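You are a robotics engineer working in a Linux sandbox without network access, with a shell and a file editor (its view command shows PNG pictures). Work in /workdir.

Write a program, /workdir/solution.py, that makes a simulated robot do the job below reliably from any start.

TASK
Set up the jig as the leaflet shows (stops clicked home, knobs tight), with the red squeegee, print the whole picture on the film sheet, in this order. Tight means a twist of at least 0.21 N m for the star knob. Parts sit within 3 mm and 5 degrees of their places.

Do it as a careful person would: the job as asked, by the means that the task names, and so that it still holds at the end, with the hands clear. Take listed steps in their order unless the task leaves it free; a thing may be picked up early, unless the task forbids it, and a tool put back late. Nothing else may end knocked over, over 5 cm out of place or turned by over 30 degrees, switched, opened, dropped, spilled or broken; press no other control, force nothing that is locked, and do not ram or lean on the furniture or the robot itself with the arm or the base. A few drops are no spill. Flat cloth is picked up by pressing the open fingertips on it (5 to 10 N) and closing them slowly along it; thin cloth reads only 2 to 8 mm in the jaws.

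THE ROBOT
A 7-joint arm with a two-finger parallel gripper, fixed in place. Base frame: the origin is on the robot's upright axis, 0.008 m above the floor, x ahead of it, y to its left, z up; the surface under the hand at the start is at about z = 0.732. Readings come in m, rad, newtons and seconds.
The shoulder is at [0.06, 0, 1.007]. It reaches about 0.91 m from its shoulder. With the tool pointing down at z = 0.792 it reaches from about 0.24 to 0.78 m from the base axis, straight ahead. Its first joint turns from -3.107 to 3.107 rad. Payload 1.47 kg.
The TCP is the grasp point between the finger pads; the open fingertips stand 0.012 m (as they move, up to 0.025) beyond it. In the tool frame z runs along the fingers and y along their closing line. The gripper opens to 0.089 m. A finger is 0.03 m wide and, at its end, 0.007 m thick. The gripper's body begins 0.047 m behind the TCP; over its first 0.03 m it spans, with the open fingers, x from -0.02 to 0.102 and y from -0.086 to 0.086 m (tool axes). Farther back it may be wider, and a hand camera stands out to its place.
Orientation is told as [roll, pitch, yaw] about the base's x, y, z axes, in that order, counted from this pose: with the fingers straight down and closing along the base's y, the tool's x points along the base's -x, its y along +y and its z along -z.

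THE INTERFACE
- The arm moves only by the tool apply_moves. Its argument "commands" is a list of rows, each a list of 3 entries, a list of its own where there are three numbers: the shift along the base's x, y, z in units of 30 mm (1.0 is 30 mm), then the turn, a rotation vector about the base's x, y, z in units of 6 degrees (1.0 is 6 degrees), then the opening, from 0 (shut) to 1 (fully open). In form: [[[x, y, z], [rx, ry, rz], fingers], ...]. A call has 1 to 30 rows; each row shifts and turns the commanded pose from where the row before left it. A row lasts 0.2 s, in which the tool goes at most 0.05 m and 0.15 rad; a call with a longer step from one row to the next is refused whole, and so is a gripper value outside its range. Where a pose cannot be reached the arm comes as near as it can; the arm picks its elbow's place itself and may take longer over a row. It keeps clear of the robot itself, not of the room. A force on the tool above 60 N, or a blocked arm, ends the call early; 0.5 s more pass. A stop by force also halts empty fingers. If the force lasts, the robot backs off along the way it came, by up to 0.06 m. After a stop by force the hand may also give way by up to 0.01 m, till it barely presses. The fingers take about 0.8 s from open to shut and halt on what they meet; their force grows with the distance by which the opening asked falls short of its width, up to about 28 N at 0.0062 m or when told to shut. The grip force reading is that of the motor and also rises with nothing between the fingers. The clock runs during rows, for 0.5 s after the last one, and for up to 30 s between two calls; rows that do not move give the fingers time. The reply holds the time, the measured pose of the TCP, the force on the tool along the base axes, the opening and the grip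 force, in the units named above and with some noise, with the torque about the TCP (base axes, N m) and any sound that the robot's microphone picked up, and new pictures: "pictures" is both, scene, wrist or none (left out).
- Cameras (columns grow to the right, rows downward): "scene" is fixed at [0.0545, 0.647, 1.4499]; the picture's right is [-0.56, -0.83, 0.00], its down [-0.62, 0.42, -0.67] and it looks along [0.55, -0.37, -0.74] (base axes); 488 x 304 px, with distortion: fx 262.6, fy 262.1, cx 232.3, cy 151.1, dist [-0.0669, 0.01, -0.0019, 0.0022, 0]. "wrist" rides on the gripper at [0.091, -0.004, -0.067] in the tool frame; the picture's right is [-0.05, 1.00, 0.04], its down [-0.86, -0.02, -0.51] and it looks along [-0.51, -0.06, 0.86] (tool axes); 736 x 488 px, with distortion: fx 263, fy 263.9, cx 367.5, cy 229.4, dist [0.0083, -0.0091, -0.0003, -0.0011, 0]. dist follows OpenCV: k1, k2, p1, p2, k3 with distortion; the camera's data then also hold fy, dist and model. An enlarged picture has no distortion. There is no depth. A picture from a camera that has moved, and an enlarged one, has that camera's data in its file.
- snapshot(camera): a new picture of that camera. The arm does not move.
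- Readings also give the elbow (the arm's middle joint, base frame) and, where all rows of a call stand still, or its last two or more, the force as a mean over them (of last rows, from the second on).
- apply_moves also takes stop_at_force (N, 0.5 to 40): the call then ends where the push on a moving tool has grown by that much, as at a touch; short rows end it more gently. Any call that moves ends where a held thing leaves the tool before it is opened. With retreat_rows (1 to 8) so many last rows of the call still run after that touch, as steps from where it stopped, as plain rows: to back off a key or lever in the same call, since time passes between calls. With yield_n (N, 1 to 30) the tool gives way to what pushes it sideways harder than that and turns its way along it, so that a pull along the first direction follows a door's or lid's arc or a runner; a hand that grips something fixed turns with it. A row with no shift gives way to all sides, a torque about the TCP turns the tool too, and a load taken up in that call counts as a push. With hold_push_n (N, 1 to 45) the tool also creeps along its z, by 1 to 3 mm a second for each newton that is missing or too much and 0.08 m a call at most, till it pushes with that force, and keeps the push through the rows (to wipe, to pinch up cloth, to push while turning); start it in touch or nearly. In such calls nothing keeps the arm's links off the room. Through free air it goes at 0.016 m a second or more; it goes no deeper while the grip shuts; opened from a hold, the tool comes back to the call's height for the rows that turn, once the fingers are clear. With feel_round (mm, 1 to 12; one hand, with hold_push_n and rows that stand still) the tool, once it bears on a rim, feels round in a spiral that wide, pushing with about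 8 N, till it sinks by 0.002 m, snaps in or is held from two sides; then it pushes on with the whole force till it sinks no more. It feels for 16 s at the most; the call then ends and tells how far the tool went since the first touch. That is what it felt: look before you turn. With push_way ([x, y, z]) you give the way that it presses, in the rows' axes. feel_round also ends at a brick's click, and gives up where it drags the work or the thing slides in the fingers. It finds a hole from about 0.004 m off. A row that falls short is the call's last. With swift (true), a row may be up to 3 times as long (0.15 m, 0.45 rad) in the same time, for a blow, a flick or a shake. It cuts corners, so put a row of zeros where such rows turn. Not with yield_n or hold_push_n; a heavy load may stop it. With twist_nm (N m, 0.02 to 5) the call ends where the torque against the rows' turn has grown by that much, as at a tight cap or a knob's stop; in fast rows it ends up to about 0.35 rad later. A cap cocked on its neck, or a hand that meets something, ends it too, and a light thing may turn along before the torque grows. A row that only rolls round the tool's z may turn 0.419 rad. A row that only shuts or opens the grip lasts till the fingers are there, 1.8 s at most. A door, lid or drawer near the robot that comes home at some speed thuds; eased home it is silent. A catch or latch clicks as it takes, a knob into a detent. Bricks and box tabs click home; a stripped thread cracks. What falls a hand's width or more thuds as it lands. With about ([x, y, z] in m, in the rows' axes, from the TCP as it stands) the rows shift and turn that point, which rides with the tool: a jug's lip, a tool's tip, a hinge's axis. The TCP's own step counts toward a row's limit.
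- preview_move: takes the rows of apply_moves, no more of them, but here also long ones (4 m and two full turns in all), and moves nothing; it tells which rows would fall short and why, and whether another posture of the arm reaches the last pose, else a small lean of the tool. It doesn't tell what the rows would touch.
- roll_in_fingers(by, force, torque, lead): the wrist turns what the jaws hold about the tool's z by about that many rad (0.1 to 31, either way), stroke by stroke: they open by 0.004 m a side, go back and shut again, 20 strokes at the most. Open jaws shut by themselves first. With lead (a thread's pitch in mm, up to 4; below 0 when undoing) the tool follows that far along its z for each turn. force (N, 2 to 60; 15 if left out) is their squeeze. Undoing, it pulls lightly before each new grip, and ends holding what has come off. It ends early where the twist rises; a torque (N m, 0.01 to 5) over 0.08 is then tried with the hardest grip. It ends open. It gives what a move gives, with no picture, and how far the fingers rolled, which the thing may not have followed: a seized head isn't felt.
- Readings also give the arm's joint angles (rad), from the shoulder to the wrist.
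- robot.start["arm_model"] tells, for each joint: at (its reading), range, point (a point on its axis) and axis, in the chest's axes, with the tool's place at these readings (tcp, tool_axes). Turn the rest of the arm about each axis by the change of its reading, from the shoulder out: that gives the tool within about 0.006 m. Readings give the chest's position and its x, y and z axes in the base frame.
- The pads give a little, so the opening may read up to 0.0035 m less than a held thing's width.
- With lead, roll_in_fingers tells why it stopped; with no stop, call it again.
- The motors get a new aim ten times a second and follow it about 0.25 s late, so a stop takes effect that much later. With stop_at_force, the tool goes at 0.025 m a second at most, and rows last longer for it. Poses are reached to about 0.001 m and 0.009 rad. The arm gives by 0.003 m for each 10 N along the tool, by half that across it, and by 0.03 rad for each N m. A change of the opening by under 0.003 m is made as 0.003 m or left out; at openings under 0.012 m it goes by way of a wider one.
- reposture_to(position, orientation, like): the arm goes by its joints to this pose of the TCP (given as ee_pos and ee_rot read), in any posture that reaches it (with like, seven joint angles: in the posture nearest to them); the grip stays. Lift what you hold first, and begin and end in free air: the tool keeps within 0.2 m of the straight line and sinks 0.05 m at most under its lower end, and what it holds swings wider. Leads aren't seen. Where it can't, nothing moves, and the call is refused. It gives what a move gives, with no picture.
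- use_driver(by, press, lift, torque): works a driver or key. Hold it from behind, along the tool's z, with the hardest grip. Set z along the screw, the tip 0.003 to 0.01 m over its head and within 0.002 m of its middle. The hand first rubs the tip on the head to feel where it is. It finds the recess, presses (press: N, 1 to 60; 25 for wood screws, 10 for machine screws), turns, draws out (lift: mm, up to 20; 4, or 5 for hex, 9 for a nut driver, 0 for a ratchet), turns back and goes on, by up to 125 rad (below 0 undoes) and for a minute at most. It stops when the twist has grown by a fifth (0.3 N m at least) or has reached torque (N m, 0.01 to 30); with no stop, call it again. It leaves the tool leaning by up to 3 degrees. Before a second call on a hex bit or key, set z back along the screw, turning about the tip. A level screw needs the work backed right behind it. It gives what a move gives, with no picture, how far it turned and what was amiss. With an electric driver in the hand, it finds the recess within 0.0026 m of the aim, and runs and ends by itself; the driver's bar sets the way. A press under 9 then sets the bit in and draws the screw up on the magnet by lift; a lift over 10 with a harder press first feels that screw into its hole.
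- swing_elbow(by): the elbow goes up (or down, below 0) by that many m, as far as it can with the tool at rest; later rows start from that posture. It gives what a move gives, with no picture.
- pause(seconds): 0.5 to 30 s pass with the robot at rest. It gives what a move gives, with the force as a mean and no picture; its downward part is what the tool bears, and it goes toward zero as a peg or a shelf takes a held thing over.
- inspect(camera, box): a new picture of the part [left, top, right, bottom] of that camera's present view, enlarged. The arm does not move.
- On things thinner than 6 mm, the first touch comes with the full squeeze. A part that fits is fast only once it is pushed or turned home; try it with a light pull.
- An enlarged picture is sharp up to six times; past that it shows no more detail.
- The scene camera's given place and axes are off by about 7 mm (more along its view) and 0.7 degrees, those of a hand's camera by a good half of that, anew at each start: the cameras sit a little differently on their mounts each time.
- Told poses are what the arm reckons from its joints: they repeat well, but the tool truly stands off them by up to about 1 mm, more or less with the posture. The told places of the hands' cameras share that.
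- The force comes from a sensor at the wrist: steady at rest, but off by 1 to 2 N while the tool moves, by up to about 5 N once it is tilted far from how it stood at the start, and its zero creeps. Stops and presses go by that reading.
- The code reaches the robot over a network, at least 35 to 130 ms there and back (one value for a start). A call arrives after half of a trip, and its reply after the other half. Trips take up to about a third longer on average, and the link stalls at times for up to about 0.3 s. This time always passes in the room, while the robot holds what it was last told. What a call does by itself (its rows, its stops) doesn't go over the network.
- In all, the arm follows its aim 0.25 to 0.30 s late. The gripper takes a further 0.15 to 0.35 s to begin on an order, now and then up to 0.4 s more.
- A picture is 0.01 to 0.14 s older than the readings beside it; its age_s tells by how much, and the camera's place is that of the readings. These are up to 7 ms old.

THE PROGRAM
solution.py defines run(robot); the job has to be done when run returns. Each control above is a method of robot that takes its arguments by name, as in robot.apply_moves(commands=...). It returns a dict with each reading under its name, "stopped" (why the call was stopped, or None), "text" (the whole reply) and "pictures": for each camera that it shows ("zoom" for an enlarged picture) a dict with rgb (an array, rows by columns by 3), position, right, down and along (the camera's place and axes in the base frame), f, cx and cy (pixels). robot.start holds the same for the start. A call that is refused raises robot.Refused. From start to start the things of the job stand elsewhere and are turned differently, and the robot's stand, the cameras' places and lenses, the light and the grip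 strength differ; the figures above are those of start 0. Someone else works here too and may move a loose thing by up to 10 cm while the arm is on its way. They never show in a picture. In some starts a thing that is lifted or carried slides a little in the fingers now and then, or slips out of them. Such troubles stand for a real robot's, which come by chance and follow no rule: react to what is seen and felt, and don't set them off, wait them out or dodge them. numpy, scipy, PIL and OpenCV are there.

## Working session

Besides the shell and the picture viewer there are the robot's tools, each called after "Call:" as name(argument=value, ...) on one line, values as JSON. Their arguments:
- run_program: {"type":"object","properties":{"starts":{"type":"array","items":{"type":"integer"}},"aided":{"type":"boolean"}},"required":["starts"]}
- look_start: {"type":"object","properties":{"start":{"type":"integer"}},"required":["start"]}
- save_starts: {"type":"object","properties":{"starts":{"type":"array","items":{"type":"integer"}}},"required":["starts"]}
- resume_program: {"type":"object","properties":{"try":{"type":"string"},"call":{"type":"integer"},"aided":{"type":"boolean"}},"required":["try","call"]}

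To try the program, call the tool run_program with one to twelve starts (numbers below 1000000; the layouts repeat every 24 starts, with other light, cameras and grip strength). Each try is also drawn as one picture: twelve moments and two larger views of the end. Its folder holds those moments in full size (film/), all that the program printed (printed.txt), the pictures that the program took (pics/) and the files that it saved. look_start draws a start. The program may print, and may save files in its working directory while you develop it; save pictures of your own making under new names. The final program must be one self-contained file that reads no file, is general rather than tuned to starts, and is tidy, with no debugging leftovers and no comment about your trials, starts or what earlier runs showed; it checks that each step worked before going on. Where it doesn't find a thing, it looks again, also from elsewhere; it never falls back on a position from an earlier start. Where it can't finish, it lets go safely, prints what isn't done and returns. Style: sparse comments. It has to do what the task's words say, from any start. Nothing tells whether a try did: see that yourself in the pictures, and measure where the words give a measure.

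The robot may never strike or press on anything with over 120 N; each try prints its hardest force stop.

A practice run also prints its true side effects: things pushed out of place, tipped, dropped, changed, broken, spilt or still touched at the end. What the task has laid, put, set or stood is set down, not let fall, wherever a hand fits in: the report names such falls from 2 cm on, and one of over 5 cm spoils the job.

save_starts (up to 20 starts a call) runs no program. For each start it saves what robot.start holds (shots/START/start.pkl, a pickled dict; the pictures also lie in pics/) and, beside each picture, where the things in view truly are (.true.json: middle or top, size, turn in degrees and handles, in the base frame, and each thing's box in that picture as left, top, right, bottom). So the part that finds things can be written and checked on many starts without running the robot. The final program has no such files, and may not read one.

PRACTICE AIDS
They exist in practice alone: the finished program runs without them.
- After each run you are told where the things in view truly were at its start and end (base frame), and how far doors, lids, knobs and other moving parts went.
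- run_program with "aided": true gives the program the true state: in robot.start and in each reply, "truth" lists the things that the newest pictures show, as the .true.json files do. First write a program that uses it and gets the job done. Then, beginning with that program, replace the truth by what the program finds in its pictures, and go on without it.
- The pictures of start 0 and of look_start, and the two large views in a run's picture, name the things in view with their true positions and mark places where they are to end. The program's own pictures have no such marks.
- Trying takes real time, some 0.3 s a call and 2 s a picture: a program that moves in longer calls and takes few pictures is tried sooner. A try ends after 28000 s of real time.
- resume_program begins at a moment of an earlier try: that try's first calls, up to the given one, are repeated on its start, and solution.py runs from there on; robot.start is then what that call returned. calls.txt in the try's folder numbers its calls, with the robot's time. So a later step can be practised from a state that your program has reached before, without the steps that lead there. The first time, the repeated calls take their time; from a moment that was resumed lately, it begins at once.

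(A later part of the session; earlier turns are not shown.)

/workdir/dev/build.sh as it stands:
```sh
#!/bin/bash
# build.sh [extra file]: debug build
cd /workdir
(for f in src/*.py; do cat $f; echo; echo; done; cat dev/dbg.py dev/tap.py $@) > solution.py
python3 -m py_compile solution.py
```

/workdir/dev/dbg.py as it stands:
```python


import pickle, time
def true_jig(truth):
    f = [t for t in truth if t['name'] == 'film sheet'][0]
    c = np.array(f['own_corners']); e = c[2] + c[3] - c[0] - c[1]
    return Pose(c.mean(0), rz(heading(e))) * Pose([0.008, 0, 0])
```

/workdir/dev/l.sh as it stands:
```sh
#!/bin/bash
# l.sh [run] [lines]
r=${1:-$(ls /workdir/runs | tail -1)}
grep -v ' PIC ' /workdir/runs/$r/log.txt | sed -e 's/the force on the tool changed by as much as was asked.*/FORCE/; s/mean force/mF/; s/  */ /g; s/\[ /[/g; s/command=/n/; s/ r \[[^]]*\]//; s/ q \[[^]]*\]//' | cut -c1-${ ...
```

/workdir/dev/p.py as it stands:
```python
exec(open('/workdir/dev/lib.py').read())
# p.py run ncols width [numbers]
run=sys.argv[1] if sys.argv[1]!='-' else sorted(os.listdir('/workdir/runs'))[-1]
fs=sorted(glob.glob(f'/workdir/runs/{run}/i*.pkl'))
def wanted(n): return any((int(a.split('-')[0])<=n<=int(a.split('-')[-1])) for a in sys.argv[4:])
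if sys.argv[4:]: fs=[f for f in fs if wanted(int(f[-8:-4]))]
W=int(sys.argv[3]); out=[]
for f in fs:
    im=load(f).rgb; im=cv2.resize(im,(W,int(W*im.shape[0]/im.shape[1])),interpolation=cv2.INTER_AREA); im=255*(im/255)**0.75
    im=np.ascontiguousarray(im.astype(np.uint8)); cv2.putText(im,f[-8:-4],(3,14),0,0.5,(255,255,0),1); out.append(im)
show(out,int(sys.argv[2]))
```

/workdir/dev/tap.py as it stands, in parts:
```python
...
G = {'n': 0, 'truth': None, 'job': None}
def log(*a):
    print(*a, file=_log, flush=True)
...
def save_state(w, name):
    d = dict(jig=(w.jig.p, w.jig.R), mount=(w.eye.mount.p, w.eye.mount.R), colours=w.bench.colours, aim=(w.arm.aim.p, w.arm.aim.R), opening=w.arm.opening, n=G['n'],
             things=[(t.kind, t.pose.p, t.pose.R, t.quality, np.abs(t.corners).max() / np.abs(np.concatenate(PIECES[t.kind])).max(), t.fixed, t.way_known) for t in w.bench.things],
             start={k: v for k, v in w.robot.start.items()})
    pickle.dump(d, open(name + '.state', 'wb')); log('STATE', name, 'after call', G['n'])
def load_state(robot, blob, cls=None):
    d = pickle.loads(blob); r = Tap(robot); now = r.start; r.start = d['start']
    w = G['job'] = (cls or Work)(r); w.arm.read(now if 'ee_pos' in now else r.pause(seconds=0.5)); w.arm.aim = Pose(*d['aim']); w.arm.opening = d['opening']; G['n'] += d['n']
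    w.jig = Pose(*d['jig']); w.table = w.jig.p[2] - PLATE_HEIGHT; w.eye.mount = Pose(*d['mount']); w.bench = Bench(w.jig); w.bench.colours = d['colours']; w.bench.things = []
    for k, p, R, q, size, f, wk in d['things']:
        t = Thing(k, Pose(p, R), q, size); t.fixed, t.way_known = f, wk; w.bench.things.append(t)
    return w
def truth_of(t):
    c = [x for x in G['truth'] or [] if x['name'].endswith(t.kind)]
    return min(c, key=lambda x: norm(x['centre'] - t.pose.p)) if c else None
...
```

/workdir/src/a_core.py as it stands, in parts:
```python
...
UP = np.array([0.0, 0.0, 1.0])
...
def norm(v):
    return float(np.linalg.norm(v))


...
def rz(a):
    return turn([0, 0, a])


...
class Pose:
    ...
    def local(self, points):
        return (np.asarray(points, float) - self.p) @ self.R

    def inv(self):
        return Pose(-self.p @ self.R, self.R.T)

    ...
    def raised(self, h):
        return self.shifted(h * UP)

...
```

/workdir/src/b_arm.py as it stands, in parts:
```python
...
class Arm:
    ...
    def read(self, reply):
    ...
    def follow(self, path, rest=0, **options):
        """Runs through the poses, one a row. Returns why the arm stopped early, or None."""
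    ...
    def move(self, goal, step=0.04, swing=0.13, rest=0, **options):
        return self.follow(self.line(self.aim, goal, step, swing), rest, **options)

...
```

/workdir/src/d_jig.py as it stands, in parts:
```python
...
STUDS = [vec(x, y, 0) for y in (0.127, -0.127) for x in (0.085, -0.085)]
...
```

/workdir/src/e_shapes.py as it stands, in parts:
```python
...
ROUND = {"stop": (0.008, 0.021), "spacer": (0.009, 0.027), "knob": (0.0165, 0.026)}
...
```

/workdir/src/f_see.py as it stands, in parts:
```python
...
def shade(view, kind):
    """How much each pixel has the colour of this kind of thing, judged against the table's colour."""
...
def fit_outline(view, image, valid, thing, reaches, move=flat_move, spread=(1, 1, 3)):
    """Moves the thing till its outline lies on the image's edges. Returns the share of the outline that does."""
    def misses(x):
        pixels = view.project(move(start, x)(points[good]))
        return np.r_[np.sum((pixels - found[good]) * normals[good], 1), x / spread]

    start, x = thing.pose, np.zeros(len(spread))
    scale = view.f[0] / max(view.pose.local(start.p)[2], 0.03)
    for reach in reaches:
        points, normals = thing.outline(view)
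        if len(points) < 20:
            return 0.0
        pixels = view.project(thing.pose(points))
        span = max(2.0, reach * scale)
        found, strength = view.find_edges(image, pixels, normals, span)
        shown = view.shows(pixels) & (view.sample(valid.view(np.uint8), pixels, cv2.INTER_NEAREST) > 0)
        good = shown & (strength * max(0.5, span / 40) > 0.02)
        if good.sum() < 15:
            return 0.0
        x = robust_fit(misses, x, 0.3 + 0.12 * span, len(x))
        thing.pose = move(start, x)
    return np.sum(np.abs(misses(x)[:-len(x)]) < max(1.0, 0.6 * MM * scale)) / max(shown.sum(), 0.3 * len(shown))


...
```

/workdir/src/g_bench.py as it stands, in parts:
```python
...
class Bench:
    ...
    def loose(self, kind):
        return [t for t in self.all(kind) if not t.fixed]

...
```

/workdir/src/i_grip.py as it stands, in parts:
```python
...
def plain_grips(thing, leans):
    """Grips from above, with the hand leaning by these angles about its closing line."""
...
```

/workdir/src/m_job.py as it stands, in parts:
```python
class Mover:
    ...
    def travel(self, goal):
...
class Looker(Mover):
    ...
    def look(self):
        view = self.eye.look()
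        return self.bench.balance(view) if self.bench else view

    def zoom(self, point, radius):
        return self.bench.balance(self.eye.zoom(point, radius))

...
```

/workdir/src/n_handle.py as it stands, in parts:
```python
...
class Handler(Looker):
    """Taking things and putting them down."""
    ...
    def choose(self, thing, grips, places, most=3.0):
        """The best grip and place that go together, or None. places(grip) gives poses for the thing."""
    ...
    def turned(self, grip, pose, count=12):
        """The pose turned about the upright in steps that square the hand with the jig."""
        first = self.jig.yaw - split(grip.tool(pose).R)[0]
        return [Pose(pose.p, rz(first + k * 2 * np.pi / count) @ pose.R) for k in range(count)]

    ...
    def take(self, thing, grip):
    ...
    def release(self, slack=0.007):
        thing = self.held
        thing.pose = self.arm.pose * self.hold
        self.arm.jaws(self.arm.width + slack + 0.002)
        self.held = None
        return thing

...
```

View /workdir/v/a.png

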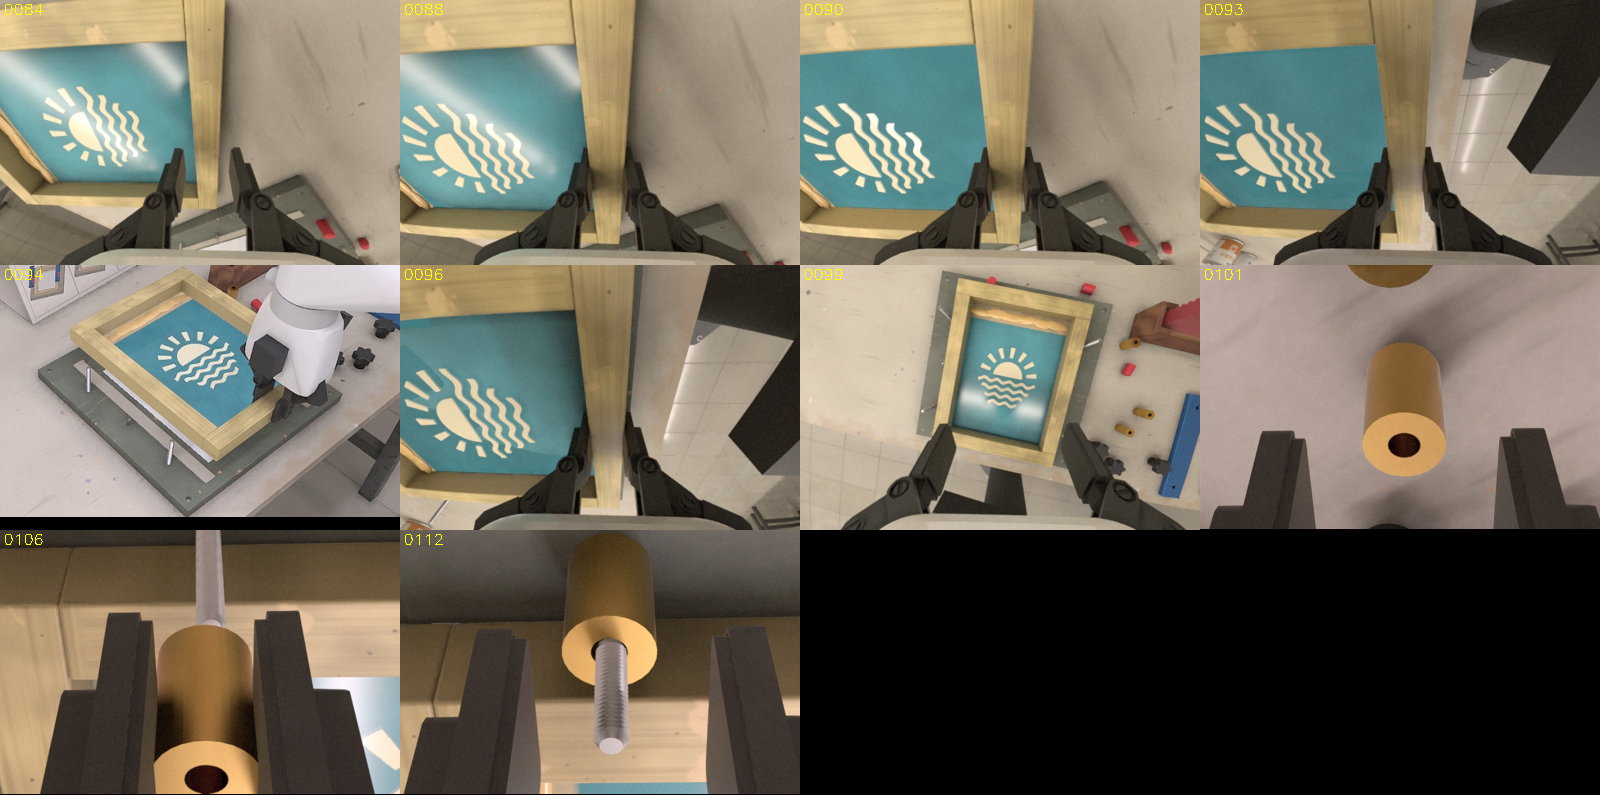

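```bash
cd /workdir && grep -E '^(10[5-9]|11[0-3]) ' runs/015_start0/log.txt | grep -v PIC; tail -12 runs/015_start0/calls.txt | cut -c1-400; grep 'stopped' runs/012_start0/log.txt | head -2
```

```text
105 241s travel  command=24 p [  85.7 -135.3   95.6] r [0.005, 0.0, 1.654] F [-0.3  0.4 -0.2] T [-0.06 -0.03 -0.01] w17.3 g27.6 q [ 0.4  0.4 -0.4  1.9  0.2  0.9  1.4]
107 243s move  command=21 stop_at=5 p [  85.3 -134.9   83.5] r [0.007, 0.0, 1.654] F [-1.1  0.5 -0.3] T [-0.05 -0.01 -0.01] w16.8 g27.7 q [ 0.4  0.4 -0.4  1.9  0.2  0.8  1.4] stopped in row 6: the force on the tool changed by as much as was asked; the commanded pose now lies on the row's line, as far along as the tool got
108 263s   command=3 hold_pu=8 feel_ro=4 p [  84.4 -135.9   35.6] r [-0.005, -0.021, 1.649] F [-1.5 10.4  7.7] T [0.06 0.02 0.01] w16.8 g27.7 q [ 0.4  0.5 -0.4  2.   0.3  0.7  1.3] mean force: [-1.14, 0.85, 6.6] the tool went since the first touch: [-0.0004, -0.0006, -0.0008]
109 263s move  command=1 stop_at=5 p [  84.4 -136.    35.6] r [-0.005, -0.021, 1.649] F [-2.4 10.6  9.7] T [0.09 0.06 0.01] w16.8 g27.9 q [ 0.4  0.5 -0.4  2.   0.3  0.7  1.3]
110 265s release/jaws  command=1 p [  84.3 -136.    35.5] r [-0.005, -0.021, 1.649] F [-0.5  0.3  0.5] T [-0.06 -0.08 -0.01] w26.0 g0.0 q [ 0.4  0.5 -0.4  2.   0.3  0.7  1.3] mean force: [-0.5, 0.44, 0.54]
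111 266s move  command=2 p [  82.  -144.4   79.9] r [0.0, -0.014, 1.64] F [-0.2  0.3  0.4] T [-0.05 -0.03 -0.01] w26.0 g0.0 q [ 0.4  0.4 -0.4  2.   0.2  0.8  1.3]
113 271s take/travel  command=13 p [  95.2 -211.1   57.4] r [0.0, 0.262, 2.609] F [-0.4  0.5  0.1] T [-0.08 -0.05 -0.01] w31.9 g0.0 q [ 0.2  0.4 -0.3  2.1  0.   0.4  0.5]
102 232.2 s apply_moves
103 233.9 s apply_moves
104 235.1 s apply_moves
105 240.7 s apply_moves
106 240.7 s inspect
107 242.6 s apply_moves
108 262.6 s apply_moves
109 263.4 s apply_moves
110 264.9 s apply_moves
111 265.9 s apply_moves
112 266.0 s inspect
113 270.9 s apply_moves
51 139s make_room/set_down/move  command=6 stop_at=4 p [  54.6 -298.7   12.7] r [0.005, -0.251, -0.642] F [-0.6  0.4 -0.1] T [-0.07 -0.09  0.  ] w20.8 g28.2 q [-0.6  0.5  0.3  2.1 -0.6  0.3 -2.3] stopped in row 6: the force on the tool changed by as much as was asked; the commanded pose now lies on the row's line, as far along as the tool got
70 169s move  command=19 stop_at=6 p [153.2  79.1  29.6] r [0.003, -0.567, -1.486] F [-0.6  0.   0.6] T [-0.02 -0.03  0.03] w15.6 g27.7 q [ 0.4  1.   0.3  1.1 -0.7  1.4 -0.8] stopped in row 17: the force on the tool changed by as much as was asked; the commanded pose now lies on the row's line, as far along as the tool got
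```

```bash
cd /workdir && cat > dev/x1.py <<'E'
Work=Handler
def run(robot):
    w=load_state(robot,open('/workdir/runs/015_start0/s4.state','rb').read()); arm=w.arm; J=w.jig; B=w.bench
    log(robot.start['text']); log(list(robot.start))
    arm.aim=arm.pose; arm.opening=0.026
    arm.follow([arm.aim])
    log(robot.preview_move(commands=[[[0,0,0],[0,0,0],0.3]]))
    arm.follow([arm.aim],rest=3)
    for d in (0.001,0.002,0.005,0.01,0.03): arm.move(arm.aim.raised(d))
    log(robot.preview_move(commands=[[[0,0,1],[0,0,0],0.3]]))
    log(robot.preview_move(commands=[[[30,0,1],[0,0,0],0.3]]))
E
dev/build.sh dev/x1.py
```

```text
(no output)
```

Call:
resume_program(try="015_start0", call=108)

```text
start 0: the program ran to its end; ended at 270 s after 10 calls; force stops 0; side effects: none; picture: runs/016_start0/film.png
truly, at the start (base frame, m): teal printing screen middle [0.483, 0.517, 0.745], turned 56.0 degrees; brass spacer middle [0.624, -0.059, 0.746], turned 92.0 degrees; brass spacer middle [0.466, -0.109, 0.746], turned -10.0 degrees; brass spacer middle [0.508, -0.131, 0.746], turned 160.0 degrees; brass spacer middle [0.651, -0.326, 0.746], turned 72.0 degrees; clamp bar middle [0.465, -0.247, 0.737], turned -82.0 degrees; clamp bar middle [0.487, -0.328, 0.737], turned -73.0 degrees; register stop middle [0.601, -0.192, 0.74], turned -80.0 degrees; register stop middle [0.58, -0.079, 0.74], turned 170.0 degrees; star knob middle [0.418, -0.199, 0.745], turned 90.0 degrees; star knob middle [0.415, -0.074, 0.745], turned -97.0 degrees; star knob middle [0.392, -0.115, 0.745], turned 98.0 degrees; star knob middle [0.649, -0.411, 0.745], turned -14.0 degrees; red squeegee middle [0.667, -0.146, 0.789], turned -86.0 degrees; film sheet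 middle [0.492, 0.141, 0.75], its own corners [[0.375, 0.218, 0.75], [0.389, 0.048, 0.75], [0.608, 0.065, 0.75], [0.595, 0.235, 0.75]], 100% lying open
truly, at the end (base frame, m): teal printing screen middle [0.5, 0.142, 0.765], turned -85.0 degrees; brass spacer middle [0.624, -0.059, 0.746], turned 92.0 degrees; brass spacer middle [0.595, 0.021, 0.764], turned -108.0 degrees; brass spacer middle [0.508, -0.131, 0.746], turned 160.0 degrees; brass spacer middle [0.651, -0.326, 0.746], turned 72.0 degrees; clamp bar middle [0.465, -0.247, 0.737], turned -82.0 degrees; clamp bar middle [0.487, -0.328, 0.737], turned -73.0 degrees; register stop middle [0.58, -0.079, 0.74], turned 170.0 degrees; register stop middle [0.698, 0.045, 0.74], turned 89.0 degrees; star knob middle [0.418, -0.199, 0.745], turned 90.0 degrees; star knob middle [0.415, -0.074, 0.745], turned -97.0 degrees; star knob middle [0.392, -0.115, 0.745], turned 98.0 degrees; star knob middle [0.649, -0.411, 0.745], turned -14.0 degrees; red squeegee middle [0.667, -0.146, 0.789], turned -86.0 degrees; film sheet middle [0.492, 0.141, 0.75], its own corners [[0.375, 0.218, 0.75], [0.389, 0.048, 0.75], [0.608, 0.065, 0.75], [0.595, 0.235, 0.75]], 100% lying open; leaflet middle [0.876, 0.072, 0.859], turned -82.0 degrees
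```

```bash
cd /workdir; dev/l.sh "" 90 700
```

```text
time_s: 262.6
ee_pos: [0.5951, 0.0137, 0.7854]
ee_rot: [-0.005, -0.021, 1.649]
force: [-2.3, 10.2, 7.7]
mF: [-1.14, 0.85, 6.6]
ft_torque: [0.06, 0.03, 0.01]
grip_width: 0.0168
grasp_force: 27.8
joint angles: [0.368, 0.503, -0.372, 1.967, 0.3, 0.721, 1.304]
elbow: [0.2381, 0.048, 1.2399]
joints allow a turn about the tool's z of: [2.269, -5.236]
the tool went since the first touch: [-0.0004, -0.0006, -0.0008]
chest position: [-0.0003, 0.0001, 1.0071]
chest axes: [[1.0, 0.0, 0.0002], [0.0, 1.0, -0.0002], [-0.0002, 0.0002, 1.0]]
['stopped', 'text', 'time_s', 'ee_pos', 'ee_rot', 'force', 'mF', 'ft_torque', 'grip_width', 'grasp_force', 'joint angles', 'elbow', "joints allow a turn about the tool's z of", 'the tool went since the first touch', 'chest position', 'chest axes', 'pictures', 'arm_model']
100 264s n1 p [84.3 -135.8 35.6] F [-0.5 0.2 0.4] T [-0.05 -0.07 -0.01] w26.0 g0.1 mF: [-0.46, 0.42, 0.57]
{'stopped': None, 'text': 'every row is in reach', 'every row is in reach': '', 'pictures': {}}
101 266s n4 p [84.3 -135.7 35.7] F [-0.5 0.3 0.3] T [-0.06 -0.07 -0.01] w26.0 g0.1 mF: [-0.44, 0.34, 0.39]
102 266s move n1 p [82.3 -144.2 31.8] F [-0.4 0.5 0.4] T [-0.09 -0.05 0. ] w26.0 g0.0
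103 267s move n1 p [82.3 -144.2 34.2] F [-0.1 0.4 0.5] T [-0.08 -0.01 -0.01] w26.0 g0.2
104 268s move n1 p [82. -144.5 39.8] F [-0.3 0.2 0.4] T [-0.05 -0.05 -0.02] w26.0 g0.1
105 269s move n1 p [82.5 -145. 49.3] F [-0.6 0.3 0.3] T [-0.07 -0.08 -0.01] w26.0 g0.0
106 269s move n1 p [81.7 -144. 78.4] F [-0.4 0.2 0.1] T [-0.04 -0.06 -0.02] w26.0 g0.0
{'stopped': None, 'text': 'every row is in reach', 'every row is in reach': '', 'pictures': {}}
{'stopped': None, 'text': 'would fall short: row 1 (row 1: the arm is stretched; short by 0.714 m and 0.0 rad; no clear posture reaches the last pose from here)', 'would fall short': 'row 1 (row 1: the arm is stretched; short by 0.714 m and 0.0 rad; no clear posture reaches the last pose from here)', 'pictures': {}}
```

```bash
cd /workdir
python3 - <<'E'
s=open('src/f_see.py').read()
s=s.replace('''    start, x = thing.pose, np.zeros(len(spread))
    scale = view.f[0] / max(''','''    if move is flat_move and thing.kind in ("stop", "spacer") and not thing.lying:
        spread = (1, 1, 1e-6)
    start, x = thing.pose, np.zeros(len(spread))
    scale = view.f[0] / max(''')
open('src/f_see.py','w').write(s)
E
cat > dev/x1.py <<'E'
class Work(Handler):
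    def refit(s,t):
        if t.kind in ROUND: return Handler.refit(s,t)
        v=s.look(); p=t.pose.p; log(fit_outline(v,shade(v,t.kind),v.clear>0,t,(0.005,0.002,0.001)),truth_of(t),p,t.pose.p)
def jt(w,t):
    x=truth_of(t); log('TRUTH',t.kind,(w.jig.local(x['centre'])*1000).round(1),x['yaw']-np.degrees(w.jig.yaw),x['tilt'],x['foot_top_z'],{k:v for k,v in x.items() if k not in('centre','yaw','tilt','foot_top_z','size','name','box')})
def run(robot):
    w=load_state(robot,open('/workdir/runs/015_start0/s4.state','rb').read()); arm=w.arm; J=w.jig; B=w.bench
    G['n']=118; arm.aim=arm.pose
    for t in B.things: t.pose.p[2]+=0.00065
    w.table+=0.00065; B.top.p[2]+=0.00065
    t=min(B.loose('spacer'),key=lambda t:norm(t.pose.p-J.p-[-.05,0,0])); t.pose=Pose(J(STUDS[2])+0.0135*UP); t.fixed=True
    for st in STUDS[3:]:
        t=min(B.loose('spacer'),key=lambda t:norm(t.pose.p-J.p-[-.1,-.1,0])); stud=J(st)
        grip,place=w.choose(t,plain_grips(t,(0,)),lambda g:w.turned(g,Pose(stud+UP*0.0135),4))
        w.take(t,grip); P=place*w.hold.inv(); log('hold',w.hold.p); w.zoom(t.pose.p,0.025)
        w.travel(P.raised(0.058)); w.zoom(stud+UP*0.06,0.03); log('err',(arm.pose.p-arm.aim.p)*1000)
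        arm.move(P.raised(-0.003),0.004,stop_at_force=8); log('z',arm.pose.p[2]-P.p[2])
        w.release(); t.fixed=True; arm.move(arm.aim.raised(0.05)); w.zoom(stud+UP*0.03,0.03); jt(w,t)
    t=min(B.loose('bar'),key=lambda t:norm(t.pose.p-J.p))
    grip,place=w.choose(t,plain_grips(t,(0,)),lambda g:[J*Pose([0,-0.127,0.0325],rz(a)) for a in (0,np.pi)])
    w.take(t,grip); P=place*w.hold.inv(); log('hold',w.hold.p,w.hold.R); w.look()
    w.travel(P.raised(0.032)); w.look(); w.zoom(arm.pose([0.085,0,0.025]),0.02); jt(w,t)
    arm.move(P.raised(-0.003),0.004,stop_at_force=8); log('z',arm.pose.p[2]-P.p[2]); w.look(); w.zoom(arm.pose([0.085,0,0.025]),0.02)
    w.release(); t.fixed=True; arm.move(arm.aim.raised(0.06)); w.look(); jt(w,t)
    t=min(B.loose('knob'),key=lambda t:norm(t.pose.p-J.p)); stud=J(STUDS[2])
    grip,place=w.choose(t,plain_grips(t,(0,)),lambda g:w.turned(g,Pose(stud+UP*0.063)))
    w.take(t,grip); P=place*w.hold.inv(); log('hold',w.hold.p); w.zoom(t.pose.p,0.025)
    w.travel(P.raised(0.02)); w.zoom(stud+UP*0.06,0.03)
    arm.move(P.raised(-0.008),0.004,stop_at_force=5); log('z',arm.pose.p[2]-P.p[2]); w.zoom(stud+UP*0.06,0.03); t.pose=place; jt(w,t)
    save_state(w,'s6')
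    for i in range(4):
        r=arm.read(w.robot.roll_in_fingers(by=31,force=15,torque=0.3,lead=1.0)); w.zoom(stud+UP*0.05,0.03); jt(w,t)
        if r['stopped']: break
    arm.aim=arm.pose; w.held=None; t.fixed=True
    arm.move(arm.aim.raised(0.03))
    save_state(w,'s7')
E
dev/build.sh dev/x1.py; tail -2 runs/016_start0/calls.txt
```

```text
117 269.5 s preview_move
118 269.5 s preview_move
```

Call:
resume_program(try="016_start0", call=118, aided=true)

```text
start 0: the program ran to its end; ended at 485 s after 44 calls; force stops 0; side effects: none; picture: runs/017_start0/film.png
truly, at the start (base frame, m): teal printing screen middle [0.483, 0.517, 0.745], turned 56.0 degrees; brass spacer middle [0.624, -0.059, 0.746], turned 92.0 degrees; brass spacer middle [0.466, -0.109, 0.746], turned -10.0 degrees; brass spacer middle [0.508, -0.131, 0.746], turned 160.0 degrees; brass spacer middle [0.651, -0.326, 0.746], turned 72.0 degrees; clamp bar middle [0.465, -0.247, 0.737], turned -82.0 degrees; clamp bar middle [0.487, -0.328, 0.737], turned -73.0 degrees; register stop middle [0.601, -0.192, 0.74], turned -80.0 degrees; register stop middle [0.58, -0.079, 0.74], turned 170.0 degrees; star knob middle [0.418, -0.199, 0.745], turned 90.0 degrees; star knob middle [0.415, -0.074, 0.745], turned -97.0 degrees; star knob middle [0.392, -0.115, 0.745], turned 98.0 degrees; star knob middle [0.649, -0.411, 0.745], turned -14.0 degrees; red squeegee middle [0.667, -0.146, 0.789], turned -86.0 degrees; film sheet middle [0.492, 0.141, 0.75], its own corners [[0.375, 0.218, 0.75], [0.389, 0.048, 0.75], [0.608, 0.065, 0.75], [0.595, 0.235, 0.75]], 100% lying open
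truly, at the end (base frame, m): teal printing screen middle [0.5, 0.142, 0.765], turned -85.0 degrees; brass spacer middle [0.624, -0.059, 0.746], turned 92.0 degrees; brass spacer middle [0.651, -0.326, 0.746], turned 72.0 degrees; clamp bar middle [0.51, 0.015, 0.782], turned -86.0 degrees; clamp bar middle [0.487, -0.328, 0.737], turned -73.0 degrees; register stop middle [0.58, -0.079, 0.74], turned 170.0 degrees; register stop middle [0.698, 0.045, 0.74], turned 89.0 degrees; star knob middle [0.418, -0.199, 0.745], turned 90.0 degrees; star knob middle [0.594, 0.022, 0.799], turned -169.0 degrees; star knob middle [0.392, -0.115, 0.745], turned 98.0 degrees; star knob middle [0.649, -0.411, 0.745], turned -14.0 degrees; red squeegee middle [0.667, -0.146, 0.789], turned -86.0 degrees; film sheet middle [0.492, 0.141, 0.75], its own corners [[0.375, 0.218, 0.75], [0.389, 0.048, 0.75], [0.608, 0.065, 0.75], [0.595, 0.235, 0.75]], 100% lying open; leaflet middle [0.876, 0.072, 0.859], turned -82.0 degrees
```

```bash
cd /workdir; dev/l.sh "" 90 500; python3 dev/p.py - 4 400
```

```text
119 273s take/travel n9 p [-7.5 -277.1 58.4] F [-0.4 0.4 0.4] T [-0.06 -0.04 -0.01] w31.9 g0.1
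refit 0.9166666666666666 1.0 0.8403916954994202 [-0.3244 -1.5393 0. ] [0. 0. -0.]
121 274s take n2 p [-7.7 -278.1 38.6] F [-0.3 0.1 0.4] T [-0.03 -0.04 -0.01] w31.9 g0.1
122 276s take/move n6 stop_at=6 p [-8. -278.4 17.9] F [-0.4 0.3 0.4] T [-0.05 -0.06 0. ] w31.9 g0.1
123 277s take/jaws n1 p [-8. -278.4 18. ] F [-0.6 0.3 0.5] T [-0.09 -0.07 0. ] w17.5 g27.6 mF: [-0.51, 0.23, 0.5]
hold [-0.0086 0. 0.0218]
125 281s travel n18 p [-84.4 -136.4 93. ] F [-0.6 0.3 0. ] T [-0.06 -0.09 0. ] w17.5 g27.6
err [0.7605 -0.7918 -0.3504]
127 283s move n16 stop_at=8 p [-84. -135.5 84.8] F [-1.7 0.6 1.2] T [-0.04 -0.02 0. ] w17.5 g28.1 stopped in row 5: FORCE
z 0.04944961757338495
128 284s release/jaws n1 p [-84.1 -135.6 84.8] F [-0.4 0.2 0.6] T [-0.04 -0.04 -0.01] w26.8 g0.0 mF: [-0.61, 0.32, 0.4]
129 285s move n2 p [-85.2 -135.7 134.6] F [-0.5 0.4 0.2] T [-0.06 -0.04 -0.01] w26.8 g0.0
TRUTH spacer [-85.6 -127.5 14.3] 130.27796236725257 0 [0.75, 0.777] {}
131 289s take/travel n14 p [-67.7 -384.7 47.4] F [-0.4 0.3 0.6] T [-0.06 -0.04 -0.01] w53.6 g0.1
0.9916666666666667 {'name': 'clamp bar', 'centre': [0.465, -0.247, 0.737], 'size': [0.04, 0.22, 0.009], 'yaw': -82.0, 'tilt': 0, 'foot_top_z': [0.732, 0.741]} [0.4644 -0.2463 0.7368] [0.4651 -0.247 0.7368]
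133 290s take n2 p [-67.1 -385.4 27.8] F [-0.1 0.2 0.7] T [-0.04 -0.03 0. ] w53.6 g0.1
134 292s take/move n6 stop_at=6 p [-67.2 -385.2 8.1] F [-0.1 0.3 0.5] T [-0.06 0. -0.01] w53.6 g0.1
135 293s take/jaws n1 p [-67.3 -385.1 8.1] F [-0.1 0.3 0.6] T [-0.06 -0.24 0. ] w40.0 g27.7 mF: [-0.43, 0.38, 0.87]
hold [0.0007 0. 0.021 ] [[1. -0.0075 0.002 ]
 [-0.0075 -1. -0.003 ]
 [0.002 0.003 -1. ]]
137 299s travel n22 p [-0.9 -126.9 85.1] F [-0.5 0.4 -1.5] T [-0.05 -0.06 -0.01] w40.0 g27.9
TRUTH bar [-51.5 -467.4 -12.7] -77.72203763274743 0 [0.732, 0.741] {}
140 301s move n9 stop_at=8 p [-0.4 -127.7 53. ] F [-0.4 0.2 4.2] T [-0.08 0.27 -0.01] w40.0 g27.9
z -0.0004504952439657872
143 303s release/jaws n1 p [-0.4 -127.7 53. ] F [-0.3 0.5 0.7] T [-0.07 -0.03 -0.01] w49.6 g0.0 mF: [-0.29, 0.42, -0.07]
144 304s move n2 p [-1.8 -127.8 109.9] F [-0.3 0.4 0.2] T [-0.06 -0.03 -0.01] w49.6 g0.0
TRUTH bar [-0.3 -127.5 32.3] -90.72203763274743 0 [0.777, 0.786] {}
146 308s take/travel n15 p [-101.4 -208.7 58.5] F [-0.1 0.6 0.4] T [-0.09 0.01 0. ] w42.4 g0.0
refit 0.70703125 1.0 0.8974252343177795 [-1.1261 0.3305 0. ] [0. 0. 0.0022]
148 309s take n2 p [-102.6 -208.5 38.3] F [-0.2 0.3 0.6] T [-0.05 -0.05 -0.01] w42.4 g0.1
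149 311s take/move n6 stop_at=6 p [-102.6 -208.7 18.3] F [-0.1 0.6 0.7] T [-0.09 -0.02 0. ] w42.4 g0.0
150 313s take/jaws n1 p [-102.5 -208.7 18.4] F [-0.3 0.5 0.8] T [-0.07 -0.02 0. ] w29.3 g27.9 mF: [-0.37, 0.51, 0.8]
hold [-0.0009 0. 0.0228]
152 318s travel n22 p [86.1 -127.4 106.6] F [-0.2 0.4 0.4] T [-0.07 -0.02 -0.01] w29.3 g27.9
154 320s move n8 stop_at=5 p [85.7 -127.7 83.9] F [-0.9 0.3 0.7] T [-0.05 -0.03 0. ] w29.3 g28.2 stopped in row 8: FORCE
z -0.0018495763412026411
TRUTH knob [85. -127.5 61.3] -0.7220376327474272 0 [0.798, 0.824] {}
STATE s6 after call 155
156 385s roll_in_fingers by=31 force=15 torque=0.3 lead=1.0 p [84.6 -127.6 83.5] F [-0.1 0.6 0.2] T [-0.1 -0.02 -0.01] w43.2 g0.0 mF: [-0.08, 0.38, -0.23] fingers rolled: 19.024 strokes: 7
TRUTH knob [84. -127.4 53.3] -10.722037632747426 0 [0.79, 0.816] {}
158 447s roll_in_fingers by=31 force=15 torque=0.3 lead=1.0 p [83.3 -127.4 81.9] F [0.1 0.5 0.5] T [-0.08 0.03 0. ] w43.9 g0.0 mF: [0.23, 0.4, 0.02] fingers rolled: 15.708 strokes: 6
TRUTH knob [84. -127.4 50.3] 168.27796236725257 0 [0.787, 0.813] {}
160 483s roll_in_fingers by=31 force=15 torque=0.3 lead=1.0 p [84.5 -127.2 81.7] F [-0.3 0.2 0.7] T [-0.04 -0.06 -0.02] w43.9 g0.0 mF: [-0.16, 0.34, 0.59] fingers rolled: 5.393 strokes: 4 stopped: the twist at the wrist rose to the torque asked for
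TRUTH knob [84. -127.4 49.3] -173.72203763274743 0 [0.786, 0.812] {}
162 485s move n1 p [84.6 -126.8 111.6] F [-0.2 0.2 0.4] T [-0.04 -0.02 0. ] w0.0 g23.1
STATE s7 after call 162
```

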